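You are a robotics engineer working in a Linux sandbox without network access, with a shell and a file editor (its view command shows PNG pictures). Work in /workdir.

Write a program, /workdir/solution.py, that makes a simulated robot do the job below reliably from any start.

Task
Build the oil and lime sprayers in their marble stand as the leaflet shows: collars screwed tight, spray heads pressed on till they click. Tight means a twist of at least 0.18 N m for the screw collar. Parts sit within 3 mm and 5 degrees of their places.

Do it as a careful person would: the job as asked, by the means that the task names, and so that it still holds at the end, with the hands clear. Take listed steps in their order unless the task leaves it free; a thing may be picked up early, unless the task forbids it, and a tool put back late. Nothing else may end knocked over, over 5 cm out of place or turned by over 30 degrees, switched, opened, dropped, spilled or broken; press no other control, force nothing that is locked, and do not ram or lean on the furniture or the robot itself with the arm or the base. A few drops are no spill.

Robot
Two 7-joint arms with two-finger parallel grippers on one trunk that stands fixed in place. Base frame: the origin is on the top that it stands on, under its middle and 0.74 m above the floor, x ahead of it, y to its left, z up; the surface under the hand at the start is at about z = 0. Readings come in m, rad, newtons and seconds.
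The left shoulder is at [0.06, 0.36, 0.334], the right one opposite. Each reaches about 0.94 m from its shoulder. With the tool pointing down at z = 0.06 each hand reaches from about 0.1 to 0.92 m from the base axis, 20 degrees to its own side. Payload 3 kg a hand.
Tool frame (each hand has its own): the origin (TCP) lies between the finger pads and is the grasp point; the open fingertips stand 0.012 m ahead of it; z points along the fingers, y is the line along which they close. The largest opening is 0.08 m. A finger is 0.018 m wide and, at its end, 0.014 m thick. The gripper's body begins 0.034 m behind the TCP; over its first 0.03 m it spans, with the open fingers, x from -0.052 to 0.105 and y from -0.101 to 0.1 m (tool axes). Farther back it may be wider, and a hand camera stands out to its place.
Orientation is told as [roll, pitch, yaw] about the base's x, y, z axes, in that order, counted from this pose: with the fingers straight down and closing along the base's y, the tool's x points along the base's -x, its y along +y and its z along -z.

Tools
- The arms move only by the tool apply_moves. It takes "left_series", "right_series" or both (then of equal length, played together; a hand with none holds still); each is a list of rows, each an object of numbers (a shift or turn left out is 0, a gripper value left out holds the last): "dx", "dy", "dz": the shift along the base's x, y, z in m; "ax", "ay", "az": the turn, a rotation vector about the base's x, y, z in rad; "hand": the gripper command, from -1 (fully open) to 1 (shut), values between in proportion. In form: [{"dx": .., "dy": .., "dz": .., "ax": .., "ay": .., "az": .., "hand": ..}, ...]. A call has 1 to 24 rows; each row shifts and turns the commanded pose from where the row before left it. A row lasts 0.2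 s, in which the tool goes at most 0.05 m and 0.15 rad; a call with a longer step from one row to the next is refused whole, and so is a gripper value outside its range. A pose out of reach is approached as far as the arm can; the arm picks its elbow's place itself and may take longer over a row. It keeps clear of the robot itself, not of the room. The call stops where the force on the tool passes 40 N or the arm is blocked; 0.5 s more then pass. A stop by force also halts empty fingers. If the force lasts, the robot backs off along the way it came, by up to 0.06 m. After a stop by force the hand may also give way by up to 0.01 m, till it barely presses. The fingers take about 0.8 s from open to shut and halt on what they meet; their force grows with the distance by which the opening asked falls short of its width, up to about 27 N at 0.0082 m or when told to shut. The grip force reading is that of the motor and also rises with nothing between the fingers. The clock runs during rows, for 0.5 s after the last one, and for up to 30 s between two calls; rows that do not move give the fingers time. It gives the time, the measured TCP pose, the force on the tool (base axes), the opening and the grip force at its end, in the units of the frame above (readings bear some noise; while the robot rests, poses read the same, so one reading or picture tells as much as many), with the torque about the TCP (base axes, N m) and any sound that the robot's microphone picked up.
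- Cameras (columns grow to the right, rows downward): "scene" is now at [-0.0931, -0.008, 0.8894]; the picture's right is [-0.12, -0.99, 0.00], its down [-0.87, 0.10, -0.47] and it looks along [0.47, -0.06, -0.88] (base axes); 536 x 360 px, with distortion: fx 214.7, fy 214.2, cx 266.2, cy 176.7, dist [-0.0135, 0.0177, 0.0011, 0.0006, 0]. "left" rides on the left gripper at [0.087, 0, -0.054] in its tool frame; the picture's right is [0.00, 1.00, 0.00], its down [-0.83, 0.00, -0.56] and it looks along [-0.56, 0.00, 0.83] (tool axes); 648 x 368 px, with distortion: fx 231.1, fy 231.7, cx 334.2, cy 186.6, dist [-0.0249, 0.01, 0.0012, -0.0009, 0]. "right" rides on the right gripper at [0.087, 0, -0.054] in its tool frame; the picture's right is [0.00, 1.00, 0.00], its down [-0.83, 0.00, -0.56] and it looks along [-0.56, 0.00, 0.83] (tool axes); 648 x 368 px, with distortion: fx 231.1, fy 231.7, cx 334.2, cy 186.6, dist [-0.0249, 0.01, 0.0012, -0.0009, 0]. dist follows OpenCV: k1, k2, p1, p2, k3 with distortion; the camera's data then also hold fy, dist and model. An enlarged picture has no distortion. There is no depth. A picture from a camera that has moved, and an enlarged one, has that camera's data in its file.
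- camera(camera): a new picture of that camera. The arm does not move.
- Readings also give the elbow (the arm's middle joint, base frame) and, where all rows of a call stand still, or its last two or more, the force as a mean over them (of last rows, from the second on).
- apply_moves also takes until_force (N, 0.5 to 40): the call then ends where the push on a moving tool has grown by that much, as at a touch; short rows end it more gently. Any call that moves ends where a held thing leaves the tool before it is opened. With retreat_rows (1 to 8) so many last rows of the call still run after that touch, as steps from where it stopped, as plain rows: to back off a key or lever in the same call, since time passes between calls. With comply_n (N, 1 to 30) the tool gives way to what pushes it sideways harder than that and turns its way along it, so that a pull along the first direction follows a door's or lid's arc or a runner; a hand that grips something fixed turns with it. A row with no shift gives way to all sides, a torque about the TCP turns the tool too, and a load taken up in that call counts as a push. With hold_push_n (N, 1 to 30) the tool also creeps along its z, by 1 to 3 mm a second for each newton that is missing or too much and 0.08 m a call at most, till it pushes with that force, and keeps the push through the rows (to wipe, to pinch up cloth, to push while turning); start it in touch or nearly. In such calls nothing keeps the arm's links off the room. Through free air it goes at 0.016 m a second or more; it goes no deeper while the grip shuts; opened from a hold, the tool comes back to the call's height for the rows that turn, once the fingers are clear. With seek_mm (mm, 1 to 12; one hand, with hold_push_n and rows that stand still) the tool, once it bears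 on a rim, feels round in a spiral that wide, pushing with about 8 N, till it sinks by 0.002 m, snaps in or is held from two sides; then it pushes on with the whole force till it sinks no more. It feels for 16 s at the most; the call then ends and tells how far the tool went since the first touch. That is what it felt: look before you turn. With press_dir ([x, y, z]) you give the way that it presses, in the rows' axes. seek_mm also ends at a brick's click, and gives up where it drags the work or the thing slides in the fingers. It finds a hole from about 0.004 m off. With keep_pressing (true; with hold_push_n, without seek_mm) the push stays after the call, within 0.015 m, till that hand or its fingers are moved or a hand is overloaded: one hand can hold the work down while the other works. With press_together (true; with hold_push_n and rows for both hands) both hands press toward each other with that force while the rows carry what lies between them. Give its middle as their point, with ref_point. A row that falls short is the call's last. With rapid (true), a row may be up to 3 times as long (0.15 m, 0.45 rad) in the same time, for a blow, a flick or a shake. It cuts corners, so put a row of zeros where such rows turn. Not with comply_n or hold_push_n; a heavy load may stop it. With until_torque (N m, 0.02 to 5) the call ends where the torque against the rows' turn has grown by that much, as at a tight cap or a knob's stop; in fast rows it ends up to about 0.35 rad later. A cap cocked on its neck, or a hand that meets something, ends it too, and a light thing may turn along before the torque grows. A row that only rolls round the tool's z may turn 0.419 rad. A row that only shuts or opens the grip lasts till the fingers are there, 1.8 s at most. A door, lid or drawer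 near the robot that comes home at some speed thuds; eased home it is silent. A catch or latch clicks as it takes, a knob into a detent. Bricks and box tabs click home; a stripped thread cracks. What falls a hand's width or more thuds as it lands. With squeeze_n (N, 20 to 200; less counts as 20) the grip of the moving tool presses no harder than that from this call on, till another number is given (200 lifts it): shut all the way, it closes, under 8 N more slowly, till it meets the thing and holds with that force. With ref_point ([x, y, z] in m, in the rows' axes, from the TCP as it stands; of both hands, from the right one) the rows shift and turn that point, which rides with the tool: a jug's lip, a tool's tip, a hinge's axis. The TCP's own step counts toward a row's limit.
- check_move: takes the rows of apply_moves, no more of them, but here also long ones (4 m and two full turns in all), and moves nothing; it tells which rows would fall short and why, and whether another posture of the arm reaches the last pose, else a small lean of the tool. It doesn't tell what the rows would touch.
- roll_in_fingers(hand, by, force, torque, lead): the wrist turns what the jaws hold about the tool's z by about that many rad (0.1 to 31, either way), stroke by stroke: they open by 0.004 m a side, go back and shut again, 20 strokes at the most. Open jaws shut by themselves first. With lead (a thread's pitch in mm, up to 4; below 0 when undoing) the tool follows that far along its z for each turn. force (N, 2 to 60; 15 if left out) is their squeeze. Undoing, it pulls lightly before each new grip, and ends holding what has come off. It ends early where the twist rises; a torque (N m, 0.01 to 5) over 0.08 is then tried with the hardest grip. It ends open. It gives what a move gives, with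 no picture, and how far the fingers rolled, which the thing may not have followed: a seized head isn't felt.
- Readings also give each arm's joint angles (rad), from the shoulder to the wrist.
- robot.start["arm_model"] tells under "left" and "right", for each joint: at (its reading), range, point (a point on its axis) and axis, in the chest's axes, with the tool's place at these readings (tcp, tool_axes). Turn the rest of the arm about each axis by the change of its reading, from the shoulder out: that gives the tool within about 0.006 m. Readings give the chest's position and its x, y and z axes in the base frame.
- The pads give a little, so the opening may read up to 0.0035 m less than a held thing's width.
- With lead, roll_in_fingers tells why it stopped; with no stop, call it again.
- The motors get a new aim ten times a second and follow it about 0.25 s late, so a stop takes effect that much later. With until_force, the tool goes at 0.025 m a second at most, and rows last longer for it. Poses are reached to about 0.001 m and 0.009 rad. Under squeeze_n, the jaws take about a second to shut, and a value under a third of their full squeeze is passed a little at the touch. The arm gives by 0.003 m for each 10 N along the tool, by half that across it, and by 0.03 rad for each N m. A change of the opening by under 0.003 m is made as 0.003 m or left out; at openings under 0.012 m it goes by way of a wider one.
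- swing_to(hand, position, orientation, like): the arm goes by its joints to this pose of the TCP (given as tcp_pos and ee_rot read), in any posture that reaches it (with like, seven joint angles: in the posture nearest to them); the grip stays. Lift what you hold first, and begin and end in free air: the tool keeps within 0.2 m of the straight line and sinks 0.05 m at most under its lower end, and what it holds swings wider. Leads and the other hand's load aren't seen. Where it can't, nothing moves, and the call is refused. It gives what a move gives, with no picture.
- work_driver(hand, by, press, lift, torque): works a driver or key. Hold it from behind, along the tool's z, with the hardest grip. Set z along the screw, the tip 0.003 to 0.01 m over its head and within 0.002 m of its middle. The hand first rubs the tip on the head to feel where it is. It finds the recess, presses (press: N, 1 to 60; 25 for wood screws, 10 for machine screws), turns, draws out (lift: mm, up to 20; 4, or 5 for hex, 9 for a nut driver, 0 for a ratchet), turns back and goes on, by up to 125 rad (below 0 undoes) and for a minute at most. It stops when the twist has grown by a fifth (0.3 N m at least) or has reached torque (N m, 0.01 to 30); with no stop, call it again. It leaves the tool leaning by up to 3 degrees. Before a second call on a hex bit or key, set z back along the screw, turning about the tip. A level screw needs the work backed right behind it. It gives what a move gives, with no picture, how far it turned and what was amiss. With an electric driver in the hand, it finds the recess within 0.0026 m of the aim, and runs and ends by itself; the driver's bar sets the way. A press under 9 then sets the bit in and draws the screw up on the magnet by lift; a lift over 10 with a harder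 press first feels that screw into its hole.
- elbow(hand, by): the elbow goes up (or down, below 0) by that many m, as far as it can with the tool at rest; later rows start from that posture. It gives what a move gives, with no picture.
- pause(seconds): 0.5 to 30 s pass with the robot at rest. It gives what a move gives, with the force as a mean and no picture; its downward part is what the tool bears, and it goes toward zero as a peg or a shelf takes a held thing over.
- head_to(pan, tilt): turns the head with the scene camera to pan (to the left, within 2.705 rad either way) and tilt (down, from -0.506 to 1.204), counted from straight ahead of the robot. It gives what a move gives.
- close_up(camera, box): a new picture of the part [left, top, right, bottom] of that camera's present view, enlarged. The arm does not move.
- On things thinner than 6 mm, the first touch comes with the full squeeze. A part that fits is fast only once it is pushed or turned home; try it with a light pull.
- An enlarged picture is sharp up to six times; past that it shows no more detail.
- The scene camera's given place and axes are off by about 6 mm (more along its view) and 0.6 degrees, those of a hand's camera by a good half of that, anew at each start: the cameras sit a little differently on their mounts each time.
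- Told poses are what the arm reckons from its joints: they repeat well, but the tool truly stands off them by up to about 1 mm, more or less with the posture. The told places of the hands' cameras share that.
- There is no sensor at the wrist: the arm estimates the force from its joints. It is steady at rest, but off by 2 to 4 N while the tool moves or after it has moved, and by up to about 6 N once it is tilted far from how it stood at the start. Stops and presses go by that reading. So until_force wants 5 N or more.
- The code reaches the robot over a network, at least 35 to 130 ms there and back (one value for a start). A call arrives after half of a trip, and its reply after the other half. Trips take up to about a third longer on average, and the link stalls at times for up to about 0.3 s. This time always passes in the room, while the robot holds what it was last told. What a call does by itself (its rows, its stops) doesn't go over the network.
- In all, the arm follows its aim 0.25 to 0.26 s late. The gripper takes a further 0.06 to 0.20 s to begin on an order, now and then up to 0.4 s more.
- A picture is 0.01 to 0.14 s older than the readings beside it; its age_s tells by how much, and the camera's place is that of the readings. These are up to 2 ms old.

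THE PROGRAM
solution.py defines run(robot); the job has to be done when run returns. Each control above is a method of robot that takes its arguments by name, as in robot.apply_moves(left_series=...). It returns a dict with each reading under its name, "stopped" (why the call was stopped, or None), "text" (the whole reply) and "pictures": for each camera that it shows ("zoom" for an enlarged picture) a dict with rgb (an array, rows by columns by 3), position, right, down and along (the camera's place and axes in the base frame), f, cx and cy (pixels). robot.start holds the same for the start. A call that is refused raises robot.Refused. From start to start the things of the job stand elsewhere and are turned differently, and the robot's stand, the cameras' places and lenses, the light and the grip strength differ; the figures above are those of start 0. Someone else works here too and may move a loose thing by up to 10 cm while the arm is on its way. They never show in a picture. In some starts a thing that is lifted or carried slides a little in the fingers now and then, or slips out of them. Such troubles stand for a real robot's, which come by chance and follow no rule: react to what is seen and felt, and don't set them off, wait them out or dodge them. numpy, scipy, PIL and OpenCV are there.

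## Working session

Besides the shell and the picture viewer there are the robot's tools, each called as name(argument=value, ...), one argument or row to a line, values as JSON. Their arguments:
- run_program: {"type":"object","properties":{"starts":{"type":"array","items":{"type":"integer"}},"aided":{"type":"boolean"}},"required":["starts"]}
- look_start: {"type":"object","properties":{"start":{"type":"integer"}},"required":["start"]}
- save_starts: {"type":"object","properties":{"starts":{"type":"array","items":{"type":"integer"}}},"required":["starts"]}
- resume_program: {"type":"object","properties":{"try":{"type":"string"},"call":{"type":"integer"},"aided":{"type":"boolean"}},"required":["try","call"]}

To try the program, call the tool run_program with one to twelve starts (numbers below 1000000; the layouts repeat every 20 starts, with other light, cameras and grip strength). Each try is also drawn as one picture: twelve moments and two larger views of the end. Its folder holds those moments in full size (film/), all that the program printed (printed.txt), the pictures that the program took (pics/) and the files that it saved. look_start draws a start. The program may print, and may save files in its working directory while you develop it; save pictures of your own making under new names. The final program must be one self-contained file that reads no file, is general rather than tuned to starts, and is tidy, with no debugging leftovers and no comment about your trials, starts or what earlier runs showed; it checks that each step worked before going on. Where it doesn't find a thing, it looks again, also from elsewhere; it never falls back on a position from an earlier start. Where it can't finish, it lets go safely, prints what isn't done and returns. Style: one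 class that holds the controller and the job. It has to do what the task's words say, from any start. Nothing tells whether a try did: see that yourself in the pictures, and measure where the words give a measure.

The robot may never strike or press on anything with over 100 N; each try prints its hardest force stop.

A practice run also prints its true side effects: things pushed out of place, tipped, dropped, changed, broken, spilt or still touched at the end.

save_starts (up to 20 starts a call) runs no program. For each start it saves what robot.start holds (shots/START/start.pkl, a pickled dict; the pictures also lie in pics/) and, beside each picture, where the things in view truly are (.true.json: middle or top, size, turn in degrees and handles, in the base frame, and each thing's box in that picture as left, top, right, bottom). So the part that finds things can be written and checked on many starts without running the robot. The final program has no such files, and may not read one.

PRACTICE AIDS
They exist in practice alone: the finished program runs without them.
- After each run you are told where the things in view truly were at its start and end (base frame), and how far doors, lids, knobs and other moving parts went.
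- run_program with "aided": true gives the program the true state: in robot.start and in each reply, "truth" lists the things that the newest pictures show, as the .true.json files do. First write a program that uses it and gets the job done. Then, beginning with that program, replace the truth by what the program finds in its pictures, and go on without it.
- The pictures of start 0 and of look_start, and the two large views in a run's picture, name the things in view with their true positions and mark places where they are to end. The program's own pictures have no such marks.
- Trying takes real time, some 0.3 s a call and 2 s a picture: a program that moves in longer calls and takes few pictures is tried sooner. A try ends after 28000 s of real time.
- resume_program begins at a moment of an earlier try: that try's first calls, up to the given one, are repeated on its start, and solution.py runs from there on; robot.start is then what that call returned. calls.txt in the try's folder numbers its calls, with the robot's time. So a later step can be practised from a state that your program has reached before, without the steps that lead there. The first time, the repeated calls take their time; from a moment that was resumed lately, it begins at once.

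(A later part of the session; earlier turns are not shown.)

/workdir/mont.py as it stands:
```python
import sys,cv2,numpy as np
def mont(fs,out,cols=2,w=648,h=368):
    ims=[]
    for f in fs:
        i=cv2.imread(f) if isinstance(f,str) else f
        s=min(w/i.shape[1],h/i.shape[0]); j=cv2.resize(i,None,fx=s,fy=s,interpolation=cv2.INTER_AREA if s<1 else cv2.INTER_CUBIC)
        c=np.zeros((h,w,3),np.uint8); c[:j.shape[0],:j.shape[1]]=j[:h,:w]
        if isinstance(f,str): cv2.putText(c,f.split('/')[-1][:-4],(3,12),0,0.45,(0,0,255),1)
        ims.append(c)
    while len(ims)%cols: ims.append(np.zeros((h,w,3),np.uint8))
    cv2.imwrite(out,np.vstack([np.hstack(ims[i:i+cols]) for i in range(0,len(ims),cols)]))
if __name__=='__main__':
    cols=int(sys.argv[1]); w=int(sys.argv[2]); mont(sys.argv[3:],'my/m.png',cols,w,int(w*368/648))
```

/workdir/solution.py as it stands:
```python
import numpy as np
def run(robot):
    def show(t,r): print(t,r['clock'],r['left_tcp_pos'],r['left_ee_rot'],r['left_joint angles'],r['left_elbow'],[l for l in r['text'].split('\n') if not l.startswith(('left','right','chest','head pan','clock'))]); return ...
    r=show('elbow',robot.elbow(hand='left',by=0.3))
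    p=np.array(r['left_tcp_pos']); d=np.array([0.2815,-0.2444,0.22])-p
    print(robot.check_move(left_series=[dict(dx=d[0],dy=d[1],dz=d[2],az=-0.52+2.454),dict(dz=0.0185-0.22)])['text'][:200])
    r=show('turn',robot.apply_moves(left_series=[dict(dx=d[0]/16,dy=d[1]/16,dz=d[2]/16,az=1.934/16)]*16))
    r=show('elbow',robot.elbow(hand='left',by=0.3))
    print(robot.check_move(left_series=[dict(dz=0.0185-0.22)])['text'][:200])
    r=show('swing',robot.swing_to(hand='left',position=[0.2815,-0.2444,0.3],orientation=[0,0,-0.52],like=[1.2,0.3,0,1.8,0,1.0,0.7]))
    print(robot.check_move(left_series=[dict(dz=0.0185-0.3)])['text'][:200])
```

```bash
cd /workdir && cat mot.py dev.py build.py
```

```text
from vis import *
#>>CONST
SIDES = {'left': 1, 'right': -1}
ROW_KEYS = ('dx', 'dy', 'dz', 'ax', 'ay', 'az')

# The gripper's body and camera as upright posts, in mm from the TCP: x, y, radius, foot.
HAND = ([(0, y, 24, 34) for y in range(-80, 81, 20)] + [(0, y, 33, 60) for y in range(-72, 73, 24)]
        + [(34, 0, 24, 42), (-92, -8, 20, 47), (-92, 8, 20, 47), (-55, 0, 15, 70), (0, 0, 50, 100)])
#>>CLASS
class Motion(Vision):
    # ---------------------------------------------------------------- moving

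    def act(self, control, **arguments):
        """Give the robot an order, keep its readings and let a held part ride with the hand."""
        reply = getattr(self.robot, control)(**arguments)
        self.now.update(reply)
        if self.held:
            hand, part = self.working, self.held['part']
            part.update(p=self.tcp(hand) + self.attitude(hand) @ self.held['p'], R=self.attitude(hand) @ self.held['R'])
        return reply

    def tcp(self, hand):
        return np.array(self.now[hand + '_tcp_pos'])

    def attitude(self, hand):
        """The hand's axes: those of the base when it points down with its camera towards the robot."""
        return Rotation.from_euler('xyz', self.now[hand + '_ee_rot']).as_matrix()

    def opening(self, hand):
        return self.now[hand + '_gripper_width']

    @staticmethod
    def from_shoulder(hand, point):
        """Level distance and bearing of a point from the arm's shoulder."""
        ray = complex(point[0] - 0.06, point[1] - 0.36 * SIDES[hand])
        return abs(ray), np.angle(ray)

    def yaw(self, hand):
        """The hand's yaw, counted on through whole turns as the wrist is wound."""
        rough = self.from_shoulder(hand, self.tcp(hand))[1] + SIDES[hand] * self.now[hand + '_joint angles'][6]
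        return rough + wrap(self.now[hand + '_ee_rot'][2] - rough)

    def winding(self, hand, point, yaw):
        """That yaw counted so that the wrist stays in range, and how far the wrist is from mid range."""
        middle = self.from_shoulder(hand, point)[1] - SIDES[hand] * np.pi / 4
        return middle + wrap(yaw - middle), abs(wrap(yaw - middle))

    @staticmethod
    def row(*values):
        return dict(zip(ROW_KEYS, map(float, values)))

    def play(self, hand, rows, **options):
        """Run any number of rows; the reply is that of the last call made."""
        for first in range(0, len(rows), 24):
            reply = self.act('apply_moves', **{hand + '_series': rows[first:first + 24]}, **options)
            if reply['stopped']:
                break
        return reply

    def move(self, hand, point, yaw=None, width=None, lean=(0, 0, 0), step=0.04):
        """Go straight to a pose that leans from upright by a rotation vector; tells whether the hand got there."""
        start, first_yaw = self.tcp(hand), self.yaw(hand)
        shift, spin = np.asarray(point) - start, 0.0 if yaw is None else yaw - first_yaw
        first_lean = Rotation.from_matrix(turn(-first_yaw) @ self.attitude(hand)).as_rotvec()
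        tip = np.asarray(lean) - first_lean
        count = int(np.ceil(max(np.linalg.norm(shift) / step, (abs(spin) + np.linalg.norm(tip)) / 0.135, 1)))
        pace = np.ones(count) if count <= 2 else np.r_[0.3, 0.7, np.ones(count - 2), 0.7, 0.3]
        done = np.r_[0, np.cumsum(pace) / pace.sum()]
        poses = [Rotation.from_rotvec([0, 0, first_yaw + spin * t]) * Rotation.from_rotvec(first_lean + tip * t)
                 for t in done]
        rows = [self.row(*shift * (done[k + 1] - done[k]), *(poses[k + 1] * poses[k].inv()).as_rotvec())
                for k in range(len(pace))]
        if width is not None:
            rows[0]['hand'] = 1 - width / 0.04
        reply = self.play(hand, rows + [{}])
        return (not reply['stopped'] and np.linalg.norm(self.tcp(hand) - point) < 0.004
                and abs(self.yaw(hand) - first_yaw - spin) < 0.05)

    def settle(self, hand, point, yaw, lean=(0, 0, 0)):
        """Go to a pose and trim away what the arm misses it by."""
        for _ in range(4):
            arrived = self.move(hand, point, yaw, lean=lean, step=0.02)
            miss = np.linalg.norm((self.tcp(hand) - point)[:2])
            if not arrived or (miss < 0.0004 and abs(self.yaw(hand) - yaw) < 0.01):
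                break
        return arrived

    def rise(self, hand, height, step=0.04):
        point = self.tcp(hand)
        return point[2] >= height - 0.003 or self.move(hand, [*point[:2], height], step=step)

    def lower(self, hand, drop, force, step=0.004):
        """Go straight down by that much, or till the hand meets that force."""
        count = max(1, int(np.ceil(drop / step)))
        return self.play(hand, [self.row(0, 0, -drop / count)] * count, until_force=force)

    def jaws(self, hand, width):
        self.play(hand, [{'hand': 1 - width / 0.04}])

    def park(self, hand):
        self.rise(hand, 0.34 if self.tcp(hand)[0] > 0.42 else 0.25)
        return self.move(hand, [0.48, 0.44 * SIDES[hand], 0.52], 0.0)

    def use(self, hand):
        """Give the work area to this hand, or with None to neither."""
        if self.working not in (None, hand):
            self.park(self.working)
        self.working = hand

    def reaches(self, hand, point, yaw):
        """Whether the arm can go over a point and come down to it."""
        above = np.r_[point[:2], max(0.22, point[2])]
        rows = [self.row(*(above - self.tcp(hand)), 0, 0, yaw - self.yaw(hand)), self.row(*(point - above))]
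        return 'fall short' not in self.robot.check_move(**{hand + '_series': rows})['text']

    def clearance(self, point, yaw, opening, things):
        """The level gap that an upright hand keeps from the things on its way down to a point."""
        fingers = [(0, side * (opening / 2 / MM + out), radius, foot)
                   for side in (-1, 1) for out, radius, foot in ((8, 11, -12), (16, 13, 12))]
        posts = np.array(HAND + fingers) * MM
        places = point[:2] + posts[:, :2] @ turn(yaw)[:2, :2].T
        return self.gap(np.c_[places, posts[:, 2], point[2] + posts[:, 3] - 0.003, np.ones(len(posts))], things)

    def hand_shape(self, hand):
        """The fingers as a thing that hides others."""
        inner = self.opening(hand) / 2 / MM
        solids = [(0, side * (inner + out), 11, half, 1, foot, top)
                  for side in (-1, 1) for out, half, foot, top in ((7, 9, -13.5, 8), (16, 14, 8, 45))]
        return dict(kind='hand', p=self.tcp(hand), R=self.attitude(hand), faces=self.faces(solids))

    def look(self, camera, point, radius):
        """An enlarged picture of what lies within that radius of a point."""
        first = self.robot.start['pictures'][camera]
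        place, axes = np.array(first['position']), np.c_[first['right'], first['down'], first['along']]
        if camera in SIDES:
            spin = self.attitude(camera) @ Rotation.from_euler('xyz', self.robot.start[camera + '_ee_rot']).as_matrix().T
            place, axes = self.tcp(camera) + spin @ (place - self.robot.start[camera + '_tcp_pos']), spin @ axes
        local = (np.asarray(point) - place) @ axes
        full = np.array(first['rgb'].shape[1::-1]) / 2
        half = full * np.clip(first['f'] * radius / max(local[2], 0.01) / full[1], 1 / 6, 1)
        middle = np.clip([first['cx'], first['cy']] + first['f'] * local[:2] / max(local[2], 0.01), half, 2 * full - half)
        box = [int(round(v)) for v in (*(middle - half), *(middle + half))]
        picture = self.act('close_up', camera=camera, box=box)['pictures']['zoom']
        return self.make_view(camera, picture, [self.hand_shape(camera)] if camera in SIDES else [])
import pickle, time, traceback
np.set_printoptions(precision=1, suppress=True, linewidth=200)
class Dev(Sprayers):
    def __init__(s, robot):
        s.logf = open('log.txt', 'w'); s.n = 0; s.stack = []; s.truth = []; s.part = None
        Sprayers.__init__(s, robot)
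    def log(s, *a):
        print('%6.1f' % s.now['clock'], ' ' * len(s.stack) + ' '.join(map(str, a)), file=s.logf, flush=True)
    def alarm(s, *a):
        s.log('!!', *a); print('%.0f' % s.now['clock'], s.part and s.part['kind'], *a[:1], end='; ')
    def act(s, control, **k):
        r = Sprayers.act(s, control, **k)
        x = [l for l in r['text'].split('\n') if not l.startswith(('left', 'right', 'chest', 'head pan', 'clock', 'stops so'))]
        if control in ('close_up', 'camera'): s.truth = r.get('truth') or []
        elif x: s.log('msg', control, [l[:75] for l in x], 'F', np.array(r[(s.working or 'left') + '_contact_force']))
        return r
    def true(s, t):
        nm = {'bottle': {'yellow': 'oil', 'green': 'lime'}.get(t['colour']), 'head': t['colour']}.get(t['kind'], '')
        c = [u for u in s.truth if u['name'].endswith(t['kind']) and nm in u['name']]
        if not c: return None
        return min(c, key=lambda u: np.linalg.norm(np.subtract(u['centre'][:2], t['p'][:2])))
    def err(s, t):
        u = s.true(t); base = '%s/%s at %s %.0fdeg m%.2f' % (t['kind'], (t['colour'] or '-')[0], t['p'] * 1e3, np.degrees(s.heading(t)), t['match'])
        if not u: return base
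        per = {'head': 360}.get(t['kind'], SHAPES[t['kind']]['period'])
        e = (t['p'] - [*u['centre'][:2], u['foot_top_z'][0]]) * 1e3
        return base + ' ERR %s %s%s' % (e, '%.1f' % wrap(np.degrees(s.heading(t)) - u['yaw'], per) if per else '', ' TILT %s' % u['tilt'] if u['tilt'] else '')
    def look(s, camera, point, radius):
        v = Sprayers.look(s, camera, point, radius); s.n += 1
        pic = s.now['pictures']['zoom']; st = {k: x for k, x in s.now.items() if k not in ('pictures', 'text', 'truth', 'arm_model')}
        name = '%03d_%s_%s' % (s.n, s.stack[-1] if s.stack[-1] != 'close_look' else s.stack[-2] + 'C', s.part['kind'] if s.part else camera)
        W = [dict(t, on=None, target=t is s.part, onidx=next((i for i, u in enumerate(s.world) if u is t['on']), None)) for t in s.world]
        pickle.dump(dict(pic={k: x for k, x in pic.items() if k != 'rgb'}, png=cv2.imencode('.png', pic['rgb'])[1], st=st, truth=s.truth, camera=camera,
                         world=W, mounts={k: m.copy() for k, m in s.mounts.items()}, blockers=v['blockers']), open('w' + name + '.pkl', 'wb'))
        s.log('look', name); return v
    def update(s, t, found):
        Sprayers.update(s, t, found); s.log('upd', s.err(t))
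    def locate(s, t, *a, **k):
        ok = Sprayers.locate(s, t, *a, **k)
        if not ok: s.log('NOT LOCATED', s.err(t), a[1:])
        return ok
    def move(s, hand, point, *a, **k):
        ok = Sprayers.move(s, hand, point, *a, **k)
        if not ok: s.log('SHORT', hand, np.array(point) * 1e3, s.tcp(hand) * 1e3, a, '%.2f' % s.yaw(hand))
        return ok
    def install(s, part):
        s.part = part; s.log('====', part['kind'], part['colour']); return Sprayers.install(s, part)
def _wrap(name):
    def f(s, *a, **k):
        s.stack.append(name)
        try: r = getattr(Sprayers, name)(s, *a, **k)
        finally: s.stack.pop()
        if name in ('close_look', 'overviews', 'target'): return r
        if name == 'plan': s.log('plan %s %.2f %.2f' % r); return r
        extra = s.err(s.part) if name in ('check_grip', 'read_nozzle', 'inspect') else ''
        if name in ('check_grip', 'grasp') and s.held: extra += ' held %s w %.1f' % (s.held['p'] * 1e3, s.opening(s.working) * 1e3)
        if name in ('insert', 'screw', 'press'): extra = 'foot %s' % (s.part['p'] * 1e3)
        if name == 'calibrate': extra = 'mount %s %s' % (s.mounts[a[0]][:3] * 1e3, np.degrees(s.mounts[a[0]][3:])); s.log(name, r * 1e3, extra); return r
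        (s.alarm if r is False or r is np.False_ else s.log)(name, r if name != 'grasp' else '', extra)
        return r
    setattr(Dev, name, f)
for _n in ('survey search calibrate look_round close_look read_nozzle plan grasp check_grip carry target insert screw press inspect ' + globals().get('EXTRA', '')).split(): _wrap(_n)
def run(robot):
    d = Dev(robot)
    try: d.build()
    except Exception as e:
        traceback.print_exc(file=d.logf); d.logf.flush(); print('EXC', repr(e)[:200])
"""python3 build.py job.py [dev.py] -> solution.py (one class; dev file appended as is)"""
import re,sys
vis=open('vis.py').read(); head,body=vis.split('class Vision:\n')
body=body[body.index('    # ------'):]
consts='';bodies=[]
for f in ('mot.py',sys.argv[1]):
    s=open(f).read(); consts+=s.split('#>>CONST\n')[1].split('#>>CLASS\n')[0]
    bodies.append(s.split('#>>CLASS\n')[1].split(':\n',1)[1])
job=open(sys.argv[1]).read(); doc=job[:job.index('from mot')]
init,rest=bodies[1].split('    # ------',1) ; rest='    # ------'+rest
i=head.index('\n\ndef turn')
out=doc+head[:i]+'\n'+consts+head[i:]+'class Sprayers:\n'+init+body+'\n'+bodies[0]+'\n'+rest
if len(sys.argv)>2: out+='\n\n'+open(sys.argv[2]).read()
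open('solution.py','w').write(out); compile(out,'solution.py','exec'); print(len(out.split('\n')),'lines')
```

```bash
cd /workdir && cat job.py
```

```text
"""Builds the oil and lime sprayers in their marble stand.

Things are found by laying wire models of them on the edges in the pictures: first roughly with
the scene camera, then closely with the hand cameras, whose mounts are measured on the stand.
The parts go in as the leaflet shows: bottles, pumps, collars, spray heads. Each step is checked
by feel and by sight, and is done over where it did not work.
"""
from mot import *
#>>CONST

# In the leaflet's order. grip: the TCP's height over the part's foot; opening: of the jaws round
# it; width: their reading on it. Heights of its foot over the table: entry, where it first meets
# the sprayer; seat, where it rests in it; home, where it ends.
PARTS = {
    'bottle': dict(height=0.104, grip=0.076, opening=0.062, width=0.0439, entry=0.030, seat=0.008, home=0.008),
    'pump': dict(height=0.122, grip=0.110, opening=0.030, width=0.0119, entry=0.112, seat=0.018, home=0.018),
    'collar': dict(height=0.016, grip=0.0145, opening=0.046, width=0.0325, entry=0.140, seat=0.110, home=0.101),
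    'head': dict(height=0.018, grip=0.015, opening=0.032, width=0.0182, entry=0.140, seat=0.1313, home=0.130),
}
SPRAYERS = {'yellow': ('oil', -0.037), 'green': ('lime', 0.037)}  # colour: name, pocket along the stand
TRAY_FLOOR = 0.004
CARRY = 0.17  # a foot at this height clears everything on the trays and in the stand
WORK_AREA = np.array([0.31, 0.0, 0.05])
TIGHT = 0.35  # N m asked of a collar; the reading of the twist is rough

# The share of its outline that a picture must confirm for a thing to count as found.
FOUND = {'leaflet': 0.55, 'stand': 0.48, 'holder': 0.45, 'tray': 0.45,
         'bottle': 0.38, 'pump': 0.25, 'collar': 0.5, 'head': 0.48}
#>>CLASS
class J(Motion):
    """The controller and the job."""

    def __init__(self, robot):
        self.robot, self.now = robot, dict(robot.start)
        self.working = self.held = None
        self.shapes = {kind: self.build_shape(spec) for kind, spec in SHAPES.items()}
        self.mounts = {camera: np.zeros(6) for camera in ('left', 'right', 'scene')}
        self.leaflet = self.thing('leaflet', [0, 0, 0], -np.pi / 2)
        self.stand = self.thing('stand', [0, 0, 0])
        self.holder = self.thing('holder', [0, 0, TRAY_FLOOR])
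        self.trays = [self.thing('tray', [0, 0, 0]) for _ in range(2)]
        self.parts = {(kind, colour): self.thing(kind, [0, 0, TRAY_FLOOR], colour=colour)
                      for kind in PARTS for colour in SPRAYERS}
        bases = [dict(self.thing('arm base', [0.06, 0.36 * side, 0]), match=1.0) for side in SIDES.values()]
        self.world = [*bases, self.leaflet, self.stand, self.holder, *self.trays, *self.parts.values()]

    # ---------------------------------------------------------------- finding

    def others(self, thing):
        """The things whose places are known, but for this one and what it carries."""
        return [t for t in self.world if t['match'] and t is not thing and t['on'] is not thing]

    def riders(self, thing):
        return [t for t in self.world if t['on'] is thing]

    def update(self, thing, found):
        """Take a new pose for a thing; what it carries goes along."""
        spin = found['R'] @ thing['R'].T
        for rider in self.riders(thing):
            rider.update(p=found['p'] + spin @ (rider['p'] - thing['p']), R=spin @ rider['R'])
        thing.update(p=found['p'], R=found['R'], match=found['match'])

    def locate(self, thing, view, span, swing=0.1, guess=None):
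        """Look for an upright thing within span and swing of where it is thought to be."""
        shape, others = self.shapes[thing['kind']], self.others(thing)
        guess = self.thing(thing['kind'], thing['p'] if guess is None else guess, self.heading(thing), thing['colour'])
        spread = [0.004, 0.004, 0, 0, 0, 0.05 if shape['period'] else 0]
        if np.max(span) > 0.03:
            trials = self.candidates(view, guess, np.ones(2) * span, swing, others, 6)
        else:
            trials = self.candidates(view, guess, np.ones(2) * span, swing, others + self.riders(thing), 2)
        fits = []
        for trial in trials:
            spin = trial['R'] @ thing['R'].T
            riders = [dict(t, p=trial['p'] + spin @ (t['p'] - thing['p']), R=spin @ t['R']) for t in self.riders(thing)]
            rough = self.fit(trial, [view], spread, others + riders)
            reach = 1.5 * shape['grain']
            fits += [rough, self.refine(rough, view, [(-reach, reach)] * 2 + [(0, 0)], spread, others + riders)]
        best = max(fits, key=lambda t: t['match'], default=guess)
        if best['match'] < FOUND[thing['kind']]:
            return False
        self.update(thing, best)
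        return True

    def overviews(self):
        """Pictures of the whole work area, first from the head and then from each hand."""
        self.use(None)
        yield self.look('scene', WORK_AREA, 0.27)
        for y in (0.22, -0.22):
            yield self.look('scene', WORK_AREA + [0, y, 0], 0.17)
        for hand, side in SIDES.items():
            self.use(hand)
            for y in (0.0, -0.2 * side):
                self.move(hand, [0.28, y, 0.32], self.winding(hand, [0.28, y], 0.0)[0])
                yield self.look(hand, [0.3, y, 0], 0.3)

    def search(self, things):
        """Find things wherever they are in the work area."""
        for thing in things:
            thing['match'] = 0.0
        for view in self.overviews():
            for thing in things:
                if not thing['match']:
                    self.locate(thing, view, (0.2, 0.44), np.pi, [*WORK_AREA[:2], thing['p'][2]])
            if all(thing['match'] for thing in things):
                return
        missing = sorted({thing['kind'] for thing in things if not thing['match']})
        raise RuntimeError('could not find: ' + ', '.join(missing))

    def survey(self):
        """Find everything, and learn how the cameras sit on their mounts."""
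        for hand in SIDES:
            self.park(hand)
        view = self.look('scene', WORK_AREA + [0.1, 0, 0.05], 0.42)
        if self.locate(self.leaflet, view, (0.14, 0.25), 0.7, [0.55, 0, 0]):
            self.update(self.leaflet, self.fit(self.leaflet, [view], [0.01, 0.01, 0, 0, 0, 0.02],
                                               mount_spread=[0.004, 0.004, 0.008, 0.008, 0.008, 0.008]))
        parts = lambda kind: [self.parts[kind, colour] for colour in SPRAYERS]
        self.search([self.stand, self.holder, *parts('bottle'), *self.trays, *parts('collar'), *parts('head')])
        for pump, x in zip(parts('pump'), (-0.036, 0.036)):
            pump.update(p=self.holder['p'] + self.holder['R'] @ [x, 0, 0.009], match=self.holder['match'], on=self.holder)
        error = self.calibrate('left')
        self.mounts['scene'][:3] += error @ view['axes']
        for thing in self.others(self.stand):
            if thing['kind'] != 'arm base':
                thing['p'] = thing['p'] + error
        self.calibrate('right')

    def calibrate(self, hand):
        """Fit a hand camera's mount to views of the stand; gives how far the stand was from its estimate."""
        for _ in range(3):
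            self.use(hand)
            self.mounts[hand] = np.zeros(6)
            distance, bearing = self.from_shoulder(hand, self.stand['p'])
            middle = self.stand['p'] + turn(bearing)[:, 0] * max(0.0, 0.33 - distance)
            others, views, fits = self.others(self.stand), [], []
            for aside, height, yaw in ((0.04, 0.26, 0), (-0.04, 0.2, 0), (0, 0.155, 0), (0, 0.155, 1.5), (0, 0.155, -1.5)):
                self.move(hand, middle + [0, aside * SIDES[hand], height], yaw * SIDES[hand], width=0.08)
                views.append(self.look(hand, self.stand['p'], 0.1))
                fits += [self.fit(trial, views[-1:], [0.004, 0.004, 0.004, 0.02, 0.02, 0.05], others)
                         for trial in self.candidates(views[-1], self.stand, (0.022, 0.022), 0.06, others, 1)]
            if len(fits) == len(views):
                stand = self.fit(self.reconcile(views, fits), views, [0.003, 0.003, 0, 0, 0, 0.03], others,
                                 mount_spread=[0.002] * 3 + [0.006] * 3)
                if all(self.fit(stand, [view], np.zeros(6), others)['match'] > 0.55 for view in views):
                    error = stand['p'] - self.stand['p']
                    self.update(self.stand, stand)
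                    return error
            self.mounts[hand] = np.zeros(6)
            self.search([self.stand])
        raise RuntimeError(f'could not measure the {hand} camera on the stand')

    def reconcile(self, views, fits):
        """Set the camera's mount so that one upright stand explains the fits of all views; gives that stand."""
        camera, points = views[0]['camera'], self.shapes['stand']['points'][::20]
        seen = [self.project(view, points @ fit['R'].T + fit['p']) for view, fit in zip(views, fits)]

        def misses(x):
            placed = points @ turn(x[8]).T + [x[6], x[7], 0]
            rows = [0.2 * (self.project(view, placed, x[:6]) - pixels).ravel() for view, pixels in zip(views, seen)]
            return np.concatenate([*rows, x[:3] / 0.004, x[3:6] / 0.008])

        first = np.r_[np.zeros(6), self.stand['p'][:2], self.heading(self.stand)]
        x = least_squares(misses, first, loss='soft_l1', x_scale=0.01).x
        self.mounts[camera] = x[:6]
        return self.thing('stand', [x[6], x[7], 0], x[8])

    def look_round(self, hand, thing):
        """Bring a thing and its neighbours up to date from above; tells whether it was near its old place."""
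        anchor, before = thing['on'] or thing, thing['p'].copy()
        view = self.look(hand, thing['p'] * [1, 1, 0.5], 0.15)
        if not (self.locate(anchor, view, 0.015) or self.locate(anchor, view, 0.11, np.pi)):
            self.search([anchor])
            return False
        for other in self.others(anchor):
            near = np.linalg.norm((other['p'] - thing['p'])[:2]) < 0.16
            if near and not other['on'] and other['kind'] not in ('leaflet', 'arm base') and not self.is_held(other):
                spread = [0.004, 0.004, 0, 0, 0, 0.03 if self.shapes[other['kind']]['period'] else 0]
                found = self.fit(other, [view], spread, self.others(other) + self.riders(other))
                if found['match'] > FOUND[other['kind']]:
                    self.update(other, found)
                elif self.in_plain_sight(view, other):
                    self.locate(other, view, 0.11, np.pi)
        return np.linalg.norm(thing['p'] - before) < 0.015

    def in_plain_sight(self, view, thing):
        whole = len(self.outline(view, thing)[0])
        pixels = self.outline(view, thing, self.others(thing) + view['blockers'])[1]
        return self.inside(view, pixels).sum() > 0.7 * whole

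    def close_look(self, hand, part):
        """A picture of what shows of a part from above."""
        height = PARTS[part['kind']]['height']
        depth, radius = {'bottle': (0.045, 0.06), 'pump': (0.02, 0.035)}.get(part['kind'], (0.009, 0.03))
        return self.look(hand, part['p'] + part['R'][:, 2] * (height - depth), radius)

    def read_nozzle(self, hand, head, height):
        """Look at a head from one side after another, till its nozzle has been seen from near its front."""
        yaw = self.yaw(hand)
        for _ in range(5):
            self.move(hand, [*head['p'][:2], height], self.winding(hand, head['p'], yaw)[0])
            view = self.close_look(hand, head)
            if not self.locate(head, view, 0.008):
                return False
            angle = self.nozzle_turn(view, head)
            if angle is None:
                yaw += 2.1
                continue
            head['R'] = turn(angle) @ head['R']
            yaw = self.heading(head) + np.pi / 2
            if abs(wrap(yaw - self.yaw(hand))) < 0.9:
                return True
        return angle is not None

    # ---------------------------------------------------------------- taking a part

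    def pocket(self, part):
        return self.stand['p'] + self.stand['R'] @ [SPRAYERS[part['colour']][1], 0, 0]

    def is_held(self, part):
        return bool(self.held) and self.held['part'] is part

    def is_seated(self, part):
        return (np.linalg.norm((part['p'] - self.pocket(part))[:2]) < 0.003
                and part['p'][2] < PARTS[part['kind']]['seat'] + 0.002)

    def grips(self, hand, part, source, goal):
        """Pairs of yaws to take a part with and to set it in with, the roomiest and handiest first."""
        kind, own, wanted = part['kind'], self.heading(part), self.heading(self.stand)
        opening, others = PARTS[kind]['opening'], self.others(part)

        def rate(point, yaw):
            yaw, winding = self.winding(hand, point, yaw)
            room = self.clearance(point, yaw, opening, others)
            return yaw, room, 100 * max(0.0, 0.015 - room) + 10 * max(0.0, winding - 2.5)

        options = []
        quarters = [rate(goal, wanted + k * np.pi / 2) for k in range(4)]
        for offset in np.radians(np.arange(0, 360, 90 if kind == 'bottle' else 5)):
            take, room, cost = rate(source, own + offset)
            if kind == 'head':
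                cost += 0.5 * abs(wrap(offset - np.pi / 2)) + (abs(np.sin(offset)) < 0.6)
            elif kind == 'pump':
                cost += 0.5 * abs(np.cos(take - self.heading(self.holder)))
            for put, put_room, put_cost in [rate(goal, wanted + offset)] if kind == 'head' else quarters:
                if kind != 'head':
                    put_cost += 0.3 * (1 + np.cos(put - wanted) * np.sign(SPRAYERS[part['colour']][1]))
                if min(room, put_room) > 0:
                    effort = 0.1 * abs(put - take) + 0.05 * abs(take - self.yaw(hand))
                    options.append((cost + put_cost + effort, take, put))
        return [(take, put) for _, take, put in sorted(options)]

    def plan(self, part):
        """Choose the hand, its yaw on the part, and its yaw against the stand as it sets the part in."""
        spec = PARTS[part['kind']]
        source = part['p'] + [0, 0, spec['grip']]
        goal = self.pocket(part) + [0, 0, spec['home'] + spec['grip']]

        def strain(hand):
            distances = np.array([self.from_shoulder(hand, point)[0] for point in (source, goal)])
            return (3 * np.maximum(0, 0.335 - distances).sum() + np.maximum(0, distances - 0.7).sum()
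                    + 0.01 * (hand != self.working))

        for hand in sorted(SIDES, key=strain):
            self.use(hand)
            reaches = functools.cache(lambda at_goal, yaw: self.reaches(hand, goal if at_goal else source, yaw))
            for take, put in self.grips(hand, part, source, goal):
                if reaches(False, take) and reaches(True, put):
                    return hand, take, put - self.heading(self.stand)
        raise RuntimeError(f"no hand can get at the {part['kind']}")

    def hover(self, hand, point, yaw, width=None):
        """Go over a point at a height that clears everything."""
        height = max(0.21, point[2] + 0.09)
        self.rise(hand, min(height, 0.21))
        return self.move(hand, [*point[:2], height], yaw, width)

    def grasp(self, part):
        """Find a part afresh and close a hand on it; gives the hand and its yaw against the stand for later."""
        spec = PARTS[part['kind']]
        top = lambda: part['p'] + [0, 0, spec['height']]
        for _ in range(8):
            hand, yaw, _ = self.plan(part)
            self.hover(hand, top(), yaw, spec['opening'])
            if not self.look_round(hand, part):
                continue
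            if part['kind'] == 'head' and not self.read_nozzle(hand, part, max(0.16, top()[2] + 0.04)):
                continue
            hand, yaw, twist = self.plan(part)
            self.hover(hand, top(), yaw, spec['opening'])
            self.move(hand, top() + [0, 0, 0.035], yaw)
            before = self.heading(part)
            if not self.locate(part, self.close_look(hand, part), 0.004, 0.05):
                continue
            if not self.settle(hand, top() + [0, 0, 0.016], yaw + wrap(self.heading(part) - before)):
                continue
            if self.lower(hand, self.tcp(hand)[2] - part['p'][2] - spec['grip'], 8)['stopped']:
                continue
            self.jaws(hand, 0)
            if abs(self.opening(hand) - spec['width']) < 0.0025:
                self.take_hold(hand, part)
                return hand, twist
            self.jaws(hand, spec['opening'])
        raise RuntimeError(f"could not take hold of the {part['kind']}")

    def take_hold(self, hand, part):
        """Note how the part lies in the hand, whose fingers have centred it."""
        axes = self.attitude(hand)
        source = self.held['source'] if self.held else part['p'].copy()
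        self.held = dict(part=part, source=source, p=(part['p'] - self.tcp(hand)) @ axes, R=axes.T @ part['R'])
        part['on'] = None

    def still_holds(self, hand, part):
        return self.opening(hand) > PARTS[part['kind']]['width'] - 0.003

    def check_grip(self, hand, part):
        """See how the part lies in the fingers now, for it may have slid; tells whether it is there."""
        if not self.still_holds(hand, part):
            return False
        view, axes, others = self.close_look(hand, part), self.attitude(hand), self.others(part)
        spread = [0.002, 0.001, 0.004, 0, 0, 0.02 if part['kind'] == 'bottle' else 0]
        best = self.refine(part, view, [(-0.006, 0.006), (-0.001, 0.001), (-0.01, 0.004)], spread, others, axes)
        if best['match'] > FOUND[part['kind']]:
            angle = self.nozzle_turn(view, best) if part['kind'] == 'head' else None
            part.update(best, R=best['R'] @ turn(angle or 0.0))
            self.take_hold(hand, part)
        return True

    def release(self, hand, part):
        self.jaws(hand, min(PARTS[part['kind']]['opening'], PARTS[part['kind']]['width'] + 0.014))
        self.held = None

    def give_up_grip(self, hand, part):
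        """The part has slipped out: it is next looked for under the hand, on what it was lifted from."""
        source = self.held['source']
        self.held = None
        part['p'] = np.r_[self.tcp(hand)[:2], source[2]]

    # ---------------------------------------------------------------- setting it in

    def carry(self, hand, part, twist):
        """Bring the held part over its pocket, following the stand if that is moved."""
        height = CARRY + PARTS[part['kind']]['grip']
        self.rise(hand, height, step=0.02)
        for _ in range(5):
            if not self.check_grip(hand, part):
                return False
            self.use(hand)
            place = self.pocket(part)
            self.move(hand, [*place[:2], height], self.winding(hand, place, self.heading(self.stand) + twist)[0], step=0.03)
            view = self.look(hand, self.stand['p'] + [0, 0, 0.02], 0.1)
            if not self.locate(self.stand, view, 0.006, 0.05):
                self.look_round(hand, self.stand)
            elif np.linalg.norm((self.pocket(part) - self.tcp(hand))[:2]) < 0.008:
                return self.check_grip(hand, part)
        raise RuntimeError('could not bring a part over the stand')

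    def align(self, hand, part, foot):
        """Move the hand so that the held part stands upright on that point, turned as the stand wants it."""
        period = {'bottle': np.pi / 2, 'head': 2 * np.pi}.get(part['kind'])
        yaw = self.yaw(hand) + (wrap(self.heading(self.stand) - self.heading(part), period) if period else 0.0)
        return self.settle(hand, foot - turn(yaw) @ self.held['p'], yaw)

    def target(self, hand, part):
        """The axis that the held part must go down on: that of the pocket, or of the pump that stands in it."""
        if part['kind'] in ('bottle', 'pump'):
            return self.pocket(part)[:2]
        pump = self.parts['pump', part['colour']]
        self.align(hand, part, [*pump['p'][:2], 0.152])
        view = self.look(hand, pump['p'] + [0, 0, 0.105], 0.028)
        found = self.refine(pump, view, [(-0.003, 0.003)] * 2 + [(0, 0)], [0.001, 0.001, 0, 0, 0, 0], self.others(pump))
        if found['match'] > FOUND['pump']:
            self.update(pump, found)
        return pump['p'][:2]

    def insert(self, hand, part):
        """Lower the held part onto its seat, feeling for the way if it catches; tells whether it got there."""
        spec = PARTS[part['kind']]
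        self.align(hand, part, [*self.target(hand, part), spec['entry'] + 0.005])
        self.lower(hand, part['p'][2] - spec['seat'] + 0.004, 7, step=0.005)
        if part['p'][2] > spec['seat'] + 0.002 and self.still_holds(hand, part):
            self.play(hand, [{}] * 3, hold_push_n=10, seek_mm=3)
        return part['p'][2] < spec['seat'] + 0.002 and self.still_holds(hand, part)

    def screw(self, hand, collar):
        """Turn the collar down till the twist reaches the torque asked for."""
        for _ in range(5):
            reply = self.act('roll_in_fingers', hand=hand, by=24, force=60, torque=TIGHT, lead=3)
            if 'torque asked' in reply['text']:
                return True
        return False

    def press(self, hand, head):
        """Turn the head's nozzle to the front and press the head on till it clicks."""
        self.align(hand, head, head['p'])
        for force in (24, 30):
            if not head.get('clicked'):
                head['clicked'] = 'snap' in self.lower(hand, 0.009, force, step=0.001)['text']
        return head['clicked']

    def inspect(self, hand, part):
        """Look at a part that was let go over its pocket; tells whether it sits where it should."""
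        spec, others = PARTS[part['kind']], self.others(part)
        height = max(0.165, spec['home'] + spec['height'] + 0.04)
        self.rise(hand, height, step=0.02)
        self.move(hand, [*self.tcp(hand)[:2], height], self.winding(hand, part['p'], self.yaw(hand))[0], width=0.08)
        self.locate(self.stand, self.look(hand, self.stand['p'] + [0, 0, 0.02], 0.1), 0.012, 0.25)
        part.update(p=self.pocket(part) + [0, 0, spec['home']], on=self.stand)
        view = self.close_look(hand, part)
        spread = [0.001, 0.001, 0.008, 0, 0, 0.02 if part['kind'] == 'bottle' else 0]
        best = self.refine(part, view, [(-0.002, 0.002)] * 2 + [(-0.002, 0.022)], spread, others)
        if best['match'] < FOUND[part['kind']]:
            raise RuntimeError(f"the {part['kind']} isn't seen in its place")
        self.update(part, best)
        if abs(part['p'][2] - spec['home']) > 0.002:
            return False
        part['p'][2] = spec['home']
        return part['kind'] != 'head' or (self.read_nozzle(hand, part, height)
                                          and abs(wrap(self.heading(part) - self.heading(self.stand))) < 0.045)

    # ---------------------------------------------------------------- the job

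    def install(self, part):
        """Take a part, set it in, make it fast and look that it is so; else try again."""
        fasten = {'collar': self.screw, 'head': self.press}.get(part['kind'], lambda *_: True)
        for _ in range(5):
            hand, twist = self.grasp(part)
            seated = self.is_seated(part)
            for _ in range(3):
                if not seated and self.still_holds(hand, part) and self.carry(hand, part, twist):
                    seated = self.insert(hand, part)
            if not self.still_holds(hand, part):
                self.give_up_grip(hand, part)
                continue
            if not seated:
                break
            fast = fasten(hand, part)
            self.release(hand, part)
            if self.inspect(hand, part) and fast:
                return
        raise RuntimeError(f"the {part['kind']} would not go home")

    def stand_down(self):
        """Put back what is still held, and take the hands away."""
        if self.held:
            hand, part, source = self.working, self.held['part'], self.held['source']
            self.rise(hand, CARRY + PARTS[part['kind']]['grip'], step=0.02)
            self.move(hand, source - part['p'] + self.tcp(hand) + [0, 0, CARRY - source[2]], step=0.03)
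            self.lower(hand, part['p'][2] - source[2] + 0.003, 7, step=0.005)
            self.release(hand, part)
        self.use(None)

    def build(self):
        steps = list(self.parts)
        try:
            self.survey()
            while steps:
                self.install(self.parts[steps[0]])
                steps.pop(0)
        except (RuntimeError, self.robot.Refused) as trouble:
            print(f'Stopped: {trouble}.')
            print('Not done: ' + ', '.join(f'{SPRAYERS[colour][0]} {kind}' for kind, colour in steps) + '.')
        self.stand_down()


def run(robot):
    Sprayers(robot).build()
```

View /workdir/start0/pics/000_scene.png

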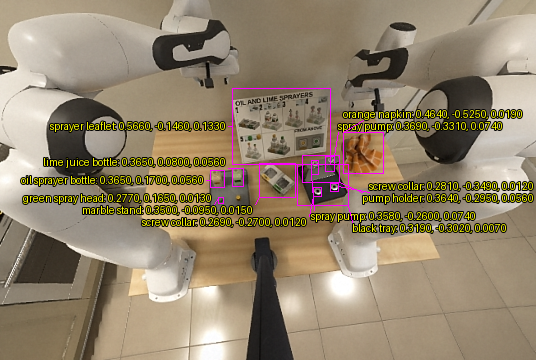

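```bash
cd /workdir && cat wv.py sec.sh t11.py t13.py; ls runs; ls runs/023_start43 | head -80; nproc
```

```text
"""offline: load w*.pkl -> (controller with world, view, target); CLI: montage with overlays"""
import glob,sys,pickle,importlib,types,os,time
import numpy as np,cv2
from mont import mont
from tv import draw
import job
from job import *
np.set_printoptions(precision=1,suppress=True,linewidth=200)
_J=job.J(types.SimpleNamespace(start={}))
def load(f):
    d=pickle.load(open(f,'rb')); J=job.J.__new__(job.J); J.shapes=_J.shapes; J.mounts=d['mounts']; J.now=d['st']; J.world=d['world']; J.held=None; J.working=d['camera']; J.truth=d['truth']
    for t in J.world: t['on']=None if t['onidx'] is None else J.world[t['onidx']]
    J.leaflet,J.stand,J.holder=J.world[2:5]; J.trays=J.world[5:7]; J.parts={(t['kind'],t['colour']):t for t in J.world[7:]}
    v=J.make_view(d['camera'],dict(d['pic'],rgb=cv2.imdecode(d['png'],1)),[J.hand_shape(d['camera'])] if d['camera']!='scene' else [])
    return J,v,next((t for t in J.world if t['target']),None)
def true(J,t):
    nm={'bottle':{'yellow':'oil','green':'lime'}.get(t['colour']),'head':t['colour']}.get(t['kind'],'')
    c=[u for u in J.truth if u['name'].endswith(t['kind']) and nm in u['name']]
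    if not c: return None
    u=min(c,key=lambda u:np.linalg.norm(np.subtract(u['centre'][:2],t['p'][:2])))
    return dict(t,p=np.array([*u['centre'][:2],u['foot_top_z'][0]]),R=turn(np.radians(u['yaw'])),tilt=u['tilt'])
def show(f,z=1,plain=False):
    J,v,t=load(f); im=draw(J,v,[],z=z)
    if not plain:
        for u in J.world:
            if u['match'] and u['kind']!='arm base': draw(J,v,[u],[o for o in J.world if o['match'] and o is not u],z=z,img=im,col=(255,0,0) if u is t else (0,0,255))
    cv2.putText(im,f.split('/')[-2][4:]+' '+f.split('/')[-1][:-4],(3,14),0,0.5,(255,0,255),1); return im
if __name__=='__main__':
    cols=int(sys.argv[1]); w=int(sys.argv[2]); d=glob.glob('runs/'+sys.argv[3]+'*')[0]
    fs=[glob.glob(f'{d}/w{int(n):03d}_*')[0] for n in sys.argv[4:]]
    mont([show(f,w/648,os.environ.get('PLAIN')) for f in fs],'my/m.png',cols,w,int(w*372/648))
#!/bin/bash
# sec.sh run from to : log lines between sim times
awk -v a=$2 -v b=$3 '$1+0>=a && $1+0<=b' runs/$1*/log.txt | grep -v " look [0-9]" | grep -v -E "upd (tray|holder)" | sed -E 's/apply_moves //; s/the force on the tool changed by.*'"'"'/force/; s/ +/ /g' | cut -c1-${4:-150}
from wv import *
ims=[]
for f in sorted(glob.glob('runs/022*/w*_carry_*')+glob.glob('runs/022*/w*_inspect_*')):
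    J,v,t=load(f); tr=true(J,J.stand); t0=time.time()
    J.update(J.stand,dict(J.stand,p=tr['p']+[0.3e-3,-1e-3,0]))
    ok=J.locate(J.stand,v,0.012,0.2); print(f[-24:-4],ok,(J.stand['p']-tr['p'])*1e3,'%.2f %.1fs'%(J.stand['match'],time.time()-t0))
for f in sorted(glob.glob('runs/022*/w*_check_grip*')):
    J,v,t=load(f); h=v['camera']; A=J.attitude(h); out=f[-26:-4]
    for sx in(0.0005,0.003):
        b=J.refine(t,v,[(-.003,.003),(-.001,.001),(-.01,.002)],[sx,.0005,.004,0,0,.02*(t['kind']=='bottle')],J.others(t),A); out+=' %s m%.2f'%((b['p']-J.tcp(h))@A*1e3,b['match'])
    c=J.fit(b,[v],[.003,.0005,.004,0,0.05,.02*(t['kind']=='bottle')],J.others(t),A,reaches=(.5,.3))
    print(out,'tilt',np.degrees(Rotation.from_matrix(A.T@c['R']).as_rotvec()),'m%.2f'%c['match'])
    if t['kind'] in('collar','head') and len(ims)<6: ims.append(draw(J,v,[b],z=1.6)[60:540,250:790])
mont(ims,'my/m.png',3,540,480)
import pickle,glob,sys,numpy as np
for d in sorted(glob.glob('runs/'+sys.argv[1]+'*')):
    out=[]
    for f in sorted(glob.glob(d+'/w*.pkl')):
        x=pickle.load(open(f,'rb')); c=x['camera']
        if '001_' in f: print(x['st']['left_joint angles'],x['st']['right_joint angles'])
        if c!='scene' and ('look_round' in f or 'inspect_' in f or 'carry' in f): q=x['st'][c+'_joint angles']; out.append('%s%s:%.1f/%.1f'%(c[0],f.split('_')[-2][:2],q[1],q[2]))
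    print(d[5:],' '.join(out))
002_start0
003_start0
004_start0
005_start0
006_start0
007_start0
008_start0
009_start0
010_start0
011_start0
012_start0
013_start19
014_start1
014_start2
014_start3
014_start4
014_start5
014_start6
015_start4
016_start19
017_start19
018_start11
018_start12
018_start13
018_start15
018_start18
018_start7
018_start8
018_start9
019_start10
019_start14
019_start16
019_start17
020_start22
021_start24
021_start26
021_start30
021_start32
021_start39
022_start21
023_start42
023_start43
023_start45
023_start46
024_start45
025_start45
calls.txt
film
film.png
log.txt
pics
printed.txt
solution.py
w001_survey_scene.pkl
w002_search_scene.pkl
w003_calibrate_left.pkl
w004_calibrate_left.pkl
w005_calibrate_left.pkl
w006_calibrate_left.pkl
w007_calibrate_left.pkl
w008_calibrate_right.pkl
w009_calibrate_right.pkl
w010_calibrate_right.pkl
w011_calibrate_right.pkl
w012_calibrate_right.pkl
w013_look_round_bottle.pkl
w014_graspC_bottle.pkl
w015_check_gripC_bottle.pkl
w016_carry_bottle.pkl
w017_check_gripC_bottle.pkl
w018_inspect_bottle.pkl
w019_inspectC_bottle.pkl
w020_look_round_bottle.pkl
w021_graspC_bottle.pkl
w022_check_gripC_bottle.pkl
w023_carry_bottle.pkl
w024_check_gripC_bottle.pkl
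w025_inspect_bottle.pkl
w026_inspectC_bottle.pkl
w027_look_round_pump.pkl
w028_graspC_pump.pkl
w029_check_gripC_pump.pkl
w030_carry_pump.pkl
w031_check_gripC_pump.pkl
w032_inspect_pump.pkl
w033_inspectC_pump.pkl
w034_look_round_pump.pkl
w035_graspC_pump.pkl
w036_check_gripC_pump.pkl
w037_carry_pump.pkl
w038_check_gripC_pump.pkl
w039_inspect_pump.pkl
w040_inspectC_pump.pkl
w041_look_round_collar.pkl
w042_graspC_collar.pkl
w043_check_gripC_collar.pkl
w044_carry_collar.pkl
w045_check_gripC_collar.pkl
w046_target_collar.pkl
w047_inspect_collar.pkl
w048_inspectC_collar.pkl
w049_look_round_collar.pkl
w050_graspC_collar.pkl
w051_check_gripC_collar.pkl
w052_carry_collar.pkl
w053_check_gripC_collar.pkl
w054_target_collar.pkl
w055_inspect_collar.pkl
w056_inspectC_collar.pkl
w057_look_round_head.pkl
w058_read_nozzleC_head.pkl
w059_read_nozzleC_head.pkl
w060_read_nozzleC_head.pkl
w061_graspC_head.pkl
w062_look_round_head.pkl
w063_look_round_head.pkl
w064_read_nozzleC_head.pkl
w065_graspC_head.pkl
w066_check_gripC_head.pkl
w067_carry_head.pkl
w068_check_gripC_head.pkl
w069_target_head.pkl
w070_inspect_head.pkl
w071_inspectC_head.pkl
w072_read_nozzleC_head.pkl
w073_look_round_head.pkl
2
```

```bash
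cd /workdir && python3 t13.py 023 && cat runs/025_start45/printed.txt | head -30 && cat solution.py | head -40
```

```text
[-0.035, -0.401, -0.12, 2.0, -0.047, 1.539, -0.143] [-0.037, -0.401, -0.12, 2.0, -0.045, 1.539, -0.148]
023_start42 rro:0.7/-0.8 rca:0.9/-1.8 rin:0.8/-1.6 rro:0.4/-0.8 rca:-0.2/-1.0 rin:0.1/-1.0 lro:0.7/0.9 lca:-0.6/0.8 lin:-0.4/1.0 lro:0.5/1.0 lca:-0.5/0.9 lin:-0.2/1.2 lro:-0.8/1.7 lca:-0.6/1.3 lin:-0.2/0.6 lro:0.5/0.5 lca:-0.1/0.9 lin:-0.1/0.9 rro:0.2/-0.1 rca:-0.1/-0.0 rin:-0.1/0.0 rro:-0.2/0.1 rin:-0.1/0.1 rro:-0.2/0.1 rin:-0.1/0.2 rro:-0.2/0.2 rin:-0.1/0.2 rro:-0.2/0.2 rin:-0.1/0.2
[-0.031, -0.405, -0.122, 2.004, -0.049, 1.539, -0.143] [0.08, -0.412, -0.209, 2.004, -0.086, 1.543, -0.11]
023_start43 rro:0.7/-0.8 rca:-0.1/-0.9 rin:0.1/-0.9 rro:0.5/-1.0 rca:0.8/-1.9 rin:0.7/-1.6 rro:0.8/-2.1 rca:0.6/-1.8 rin:0.6/-1.5 rro:1.2/-2.0 lca:-0.3/-0.5 lin:-0.1/-0.4 lro:0.4/0.1 lca:-0.0/0.3 lin:0.0/0.6 lro:0.3/0.6 lca:-0.1/0.6 lin:-0.0/0.8 rro:0.8/-1.4 rro:0.6/-1.3 rro:0.8/-1.2 rca:0.7/-1.5 rin:0.6/-1.5 rro:0.6/-1.7 rin:0.6/-1.5 rro:0.5/-0.5 rca:-0.1/-0.1 rin:-0.1/-0.1
[-0.01, -0.403, -0.138, 2.004, -0.054, 1.538, -0.136] [-0.038, -0.405, -0.117, 2.005, -0.045, 1.539, -0.143]
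023_start45 rro:0.7/0.8 rca:-0.5/0.8 rin:-0.3/1.0 rro:0.5/0.9 rca:-0.4/1.0 rin:-0.1/1.4 rro:-0.4/0.4 rca:-0.7/0.9 rin:-0.4/1.1 lro:-0.7/2.2 lca:0.6/2.2 lin:0.4/1.9 lro:-0.5/2.1 lca:-0.3/1.6 lin:-0.3/1.8
[-0.206, -0.398, 0.014, 2.002, 0.005, 1.541, -0.192] [0.515, -0.483, -0.531, 1.997, -0.236, 1.571, 0.037]
023_start46 rro:0.8/-0.4 rca:0.2/-1.1 rin:0.4/-0.9 rro:0.5/-0.3 rca:0.2/-0.4 rin:0.3/-0.4 rro:-0.3/-0.5 rca:0.0/-0.2 rin:0.2/-0.2 rro:-0.6/-0.8 rca:0.1/-0.5 rin:0.3/-0.5 lro:0.2/1.1 lca:-0.5/0.8 lin:-0.3/0.2 lro:0.3/0.5 lca:-0.1/0.4 lin:-0.1/0.4 rro:0.4/-0.0 rca:0.2/0.2 rin:0.2/0.2 rro:0.7/0.6 rca:0.9/1.4 rin:0.8/1.4
elbow 305.4 [0.2883, -0.05, 0.1652] [0.0, 0.0, -2.454] [-1.019, -0.108, 2.098, 2.496, 0.164, 0.599, -1.51] [0.081, 0.2593, 0.6439] []
left hand would fall short: row 2 (row 2: the arm would meet the other arm; short by 0.191 m and 0.0 rad; another posture of the arm reaches the last pose)
turn 310.2 [0.2815, -0.2455, 0.2192] [0.004, 0.002, -0.518] [-1.417, -0.473, 2.574, 1.799, 0.302, 0.96, 0.513] [0.0718, 0.1502, 0.5831] []
elbow 311.3 [0.2817, -0.2452, 0.2191] [0.003, 0.0, -0.522] [-1.609, -0.429, 2.794, 1.806, 0.175, 0.937, 0.586] [0.0961, 0.1588, 0.5888] []
left hand would fall short: row 1 (row 1: the arm would meet the other arm; short by 0.186 m and 0.0 rad; another posture of the arm reaches the last pose)
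swing 316.8 [0.2817, -0.2444, 0.2997] [0.0, 0.004, -0.518] [1.176, 0.318, 0.047, 1.728, -0.016, 1.1, 0.71] [0.1239, 0.1952, 0.6089] []
every row is in reach
import numpy as np
def run(robot):
    def show(t,r): print(t,r['clock'],r['left_tcp_pos'],r['left_ee_rot'],r['left_joint angles'],r['left_elbow'],[l for l in r['text'].split('\n') if not l.startswith(('left','right','chest','head pan','clock'))]); return r
    r=show('elbow',robot.elbow(hand='left',by=0.3))
    p=np.array(r['left_tcp_pos']); d=np.array([0.2815,-0.2444,0.22])-p
    print(robot.check_move(left_series=[dict(dx=d[0],dy=d[1],dz=d[2],az=-0.52+2.454),dict(dz=0.0185-0.22)])['text'][:200])
    r=show('turn',robot.apply_moves(left_series=[dict(dx=d[0]/16,dy=d[1]/16,dz=d[2]/16,az=1.934/16)]*16))
    r=show('elbow',robot.elbow(hand='left',by=0.3))
    print(robot.check_move(left_series=[dict(dz=0.0185-0.22)])['text'][:200])
    r=show('swing',robot.swing_to(hand='left',position=[0.2815,-0.2444,0.3],orientation=[0,0,-0.52],like=[1.2,0.3,0,1.8,0,1.0,0.7]))
    print(robot.check_move(left_series=[dict(dz=0.0185-0.3)])['text'][:200])
```

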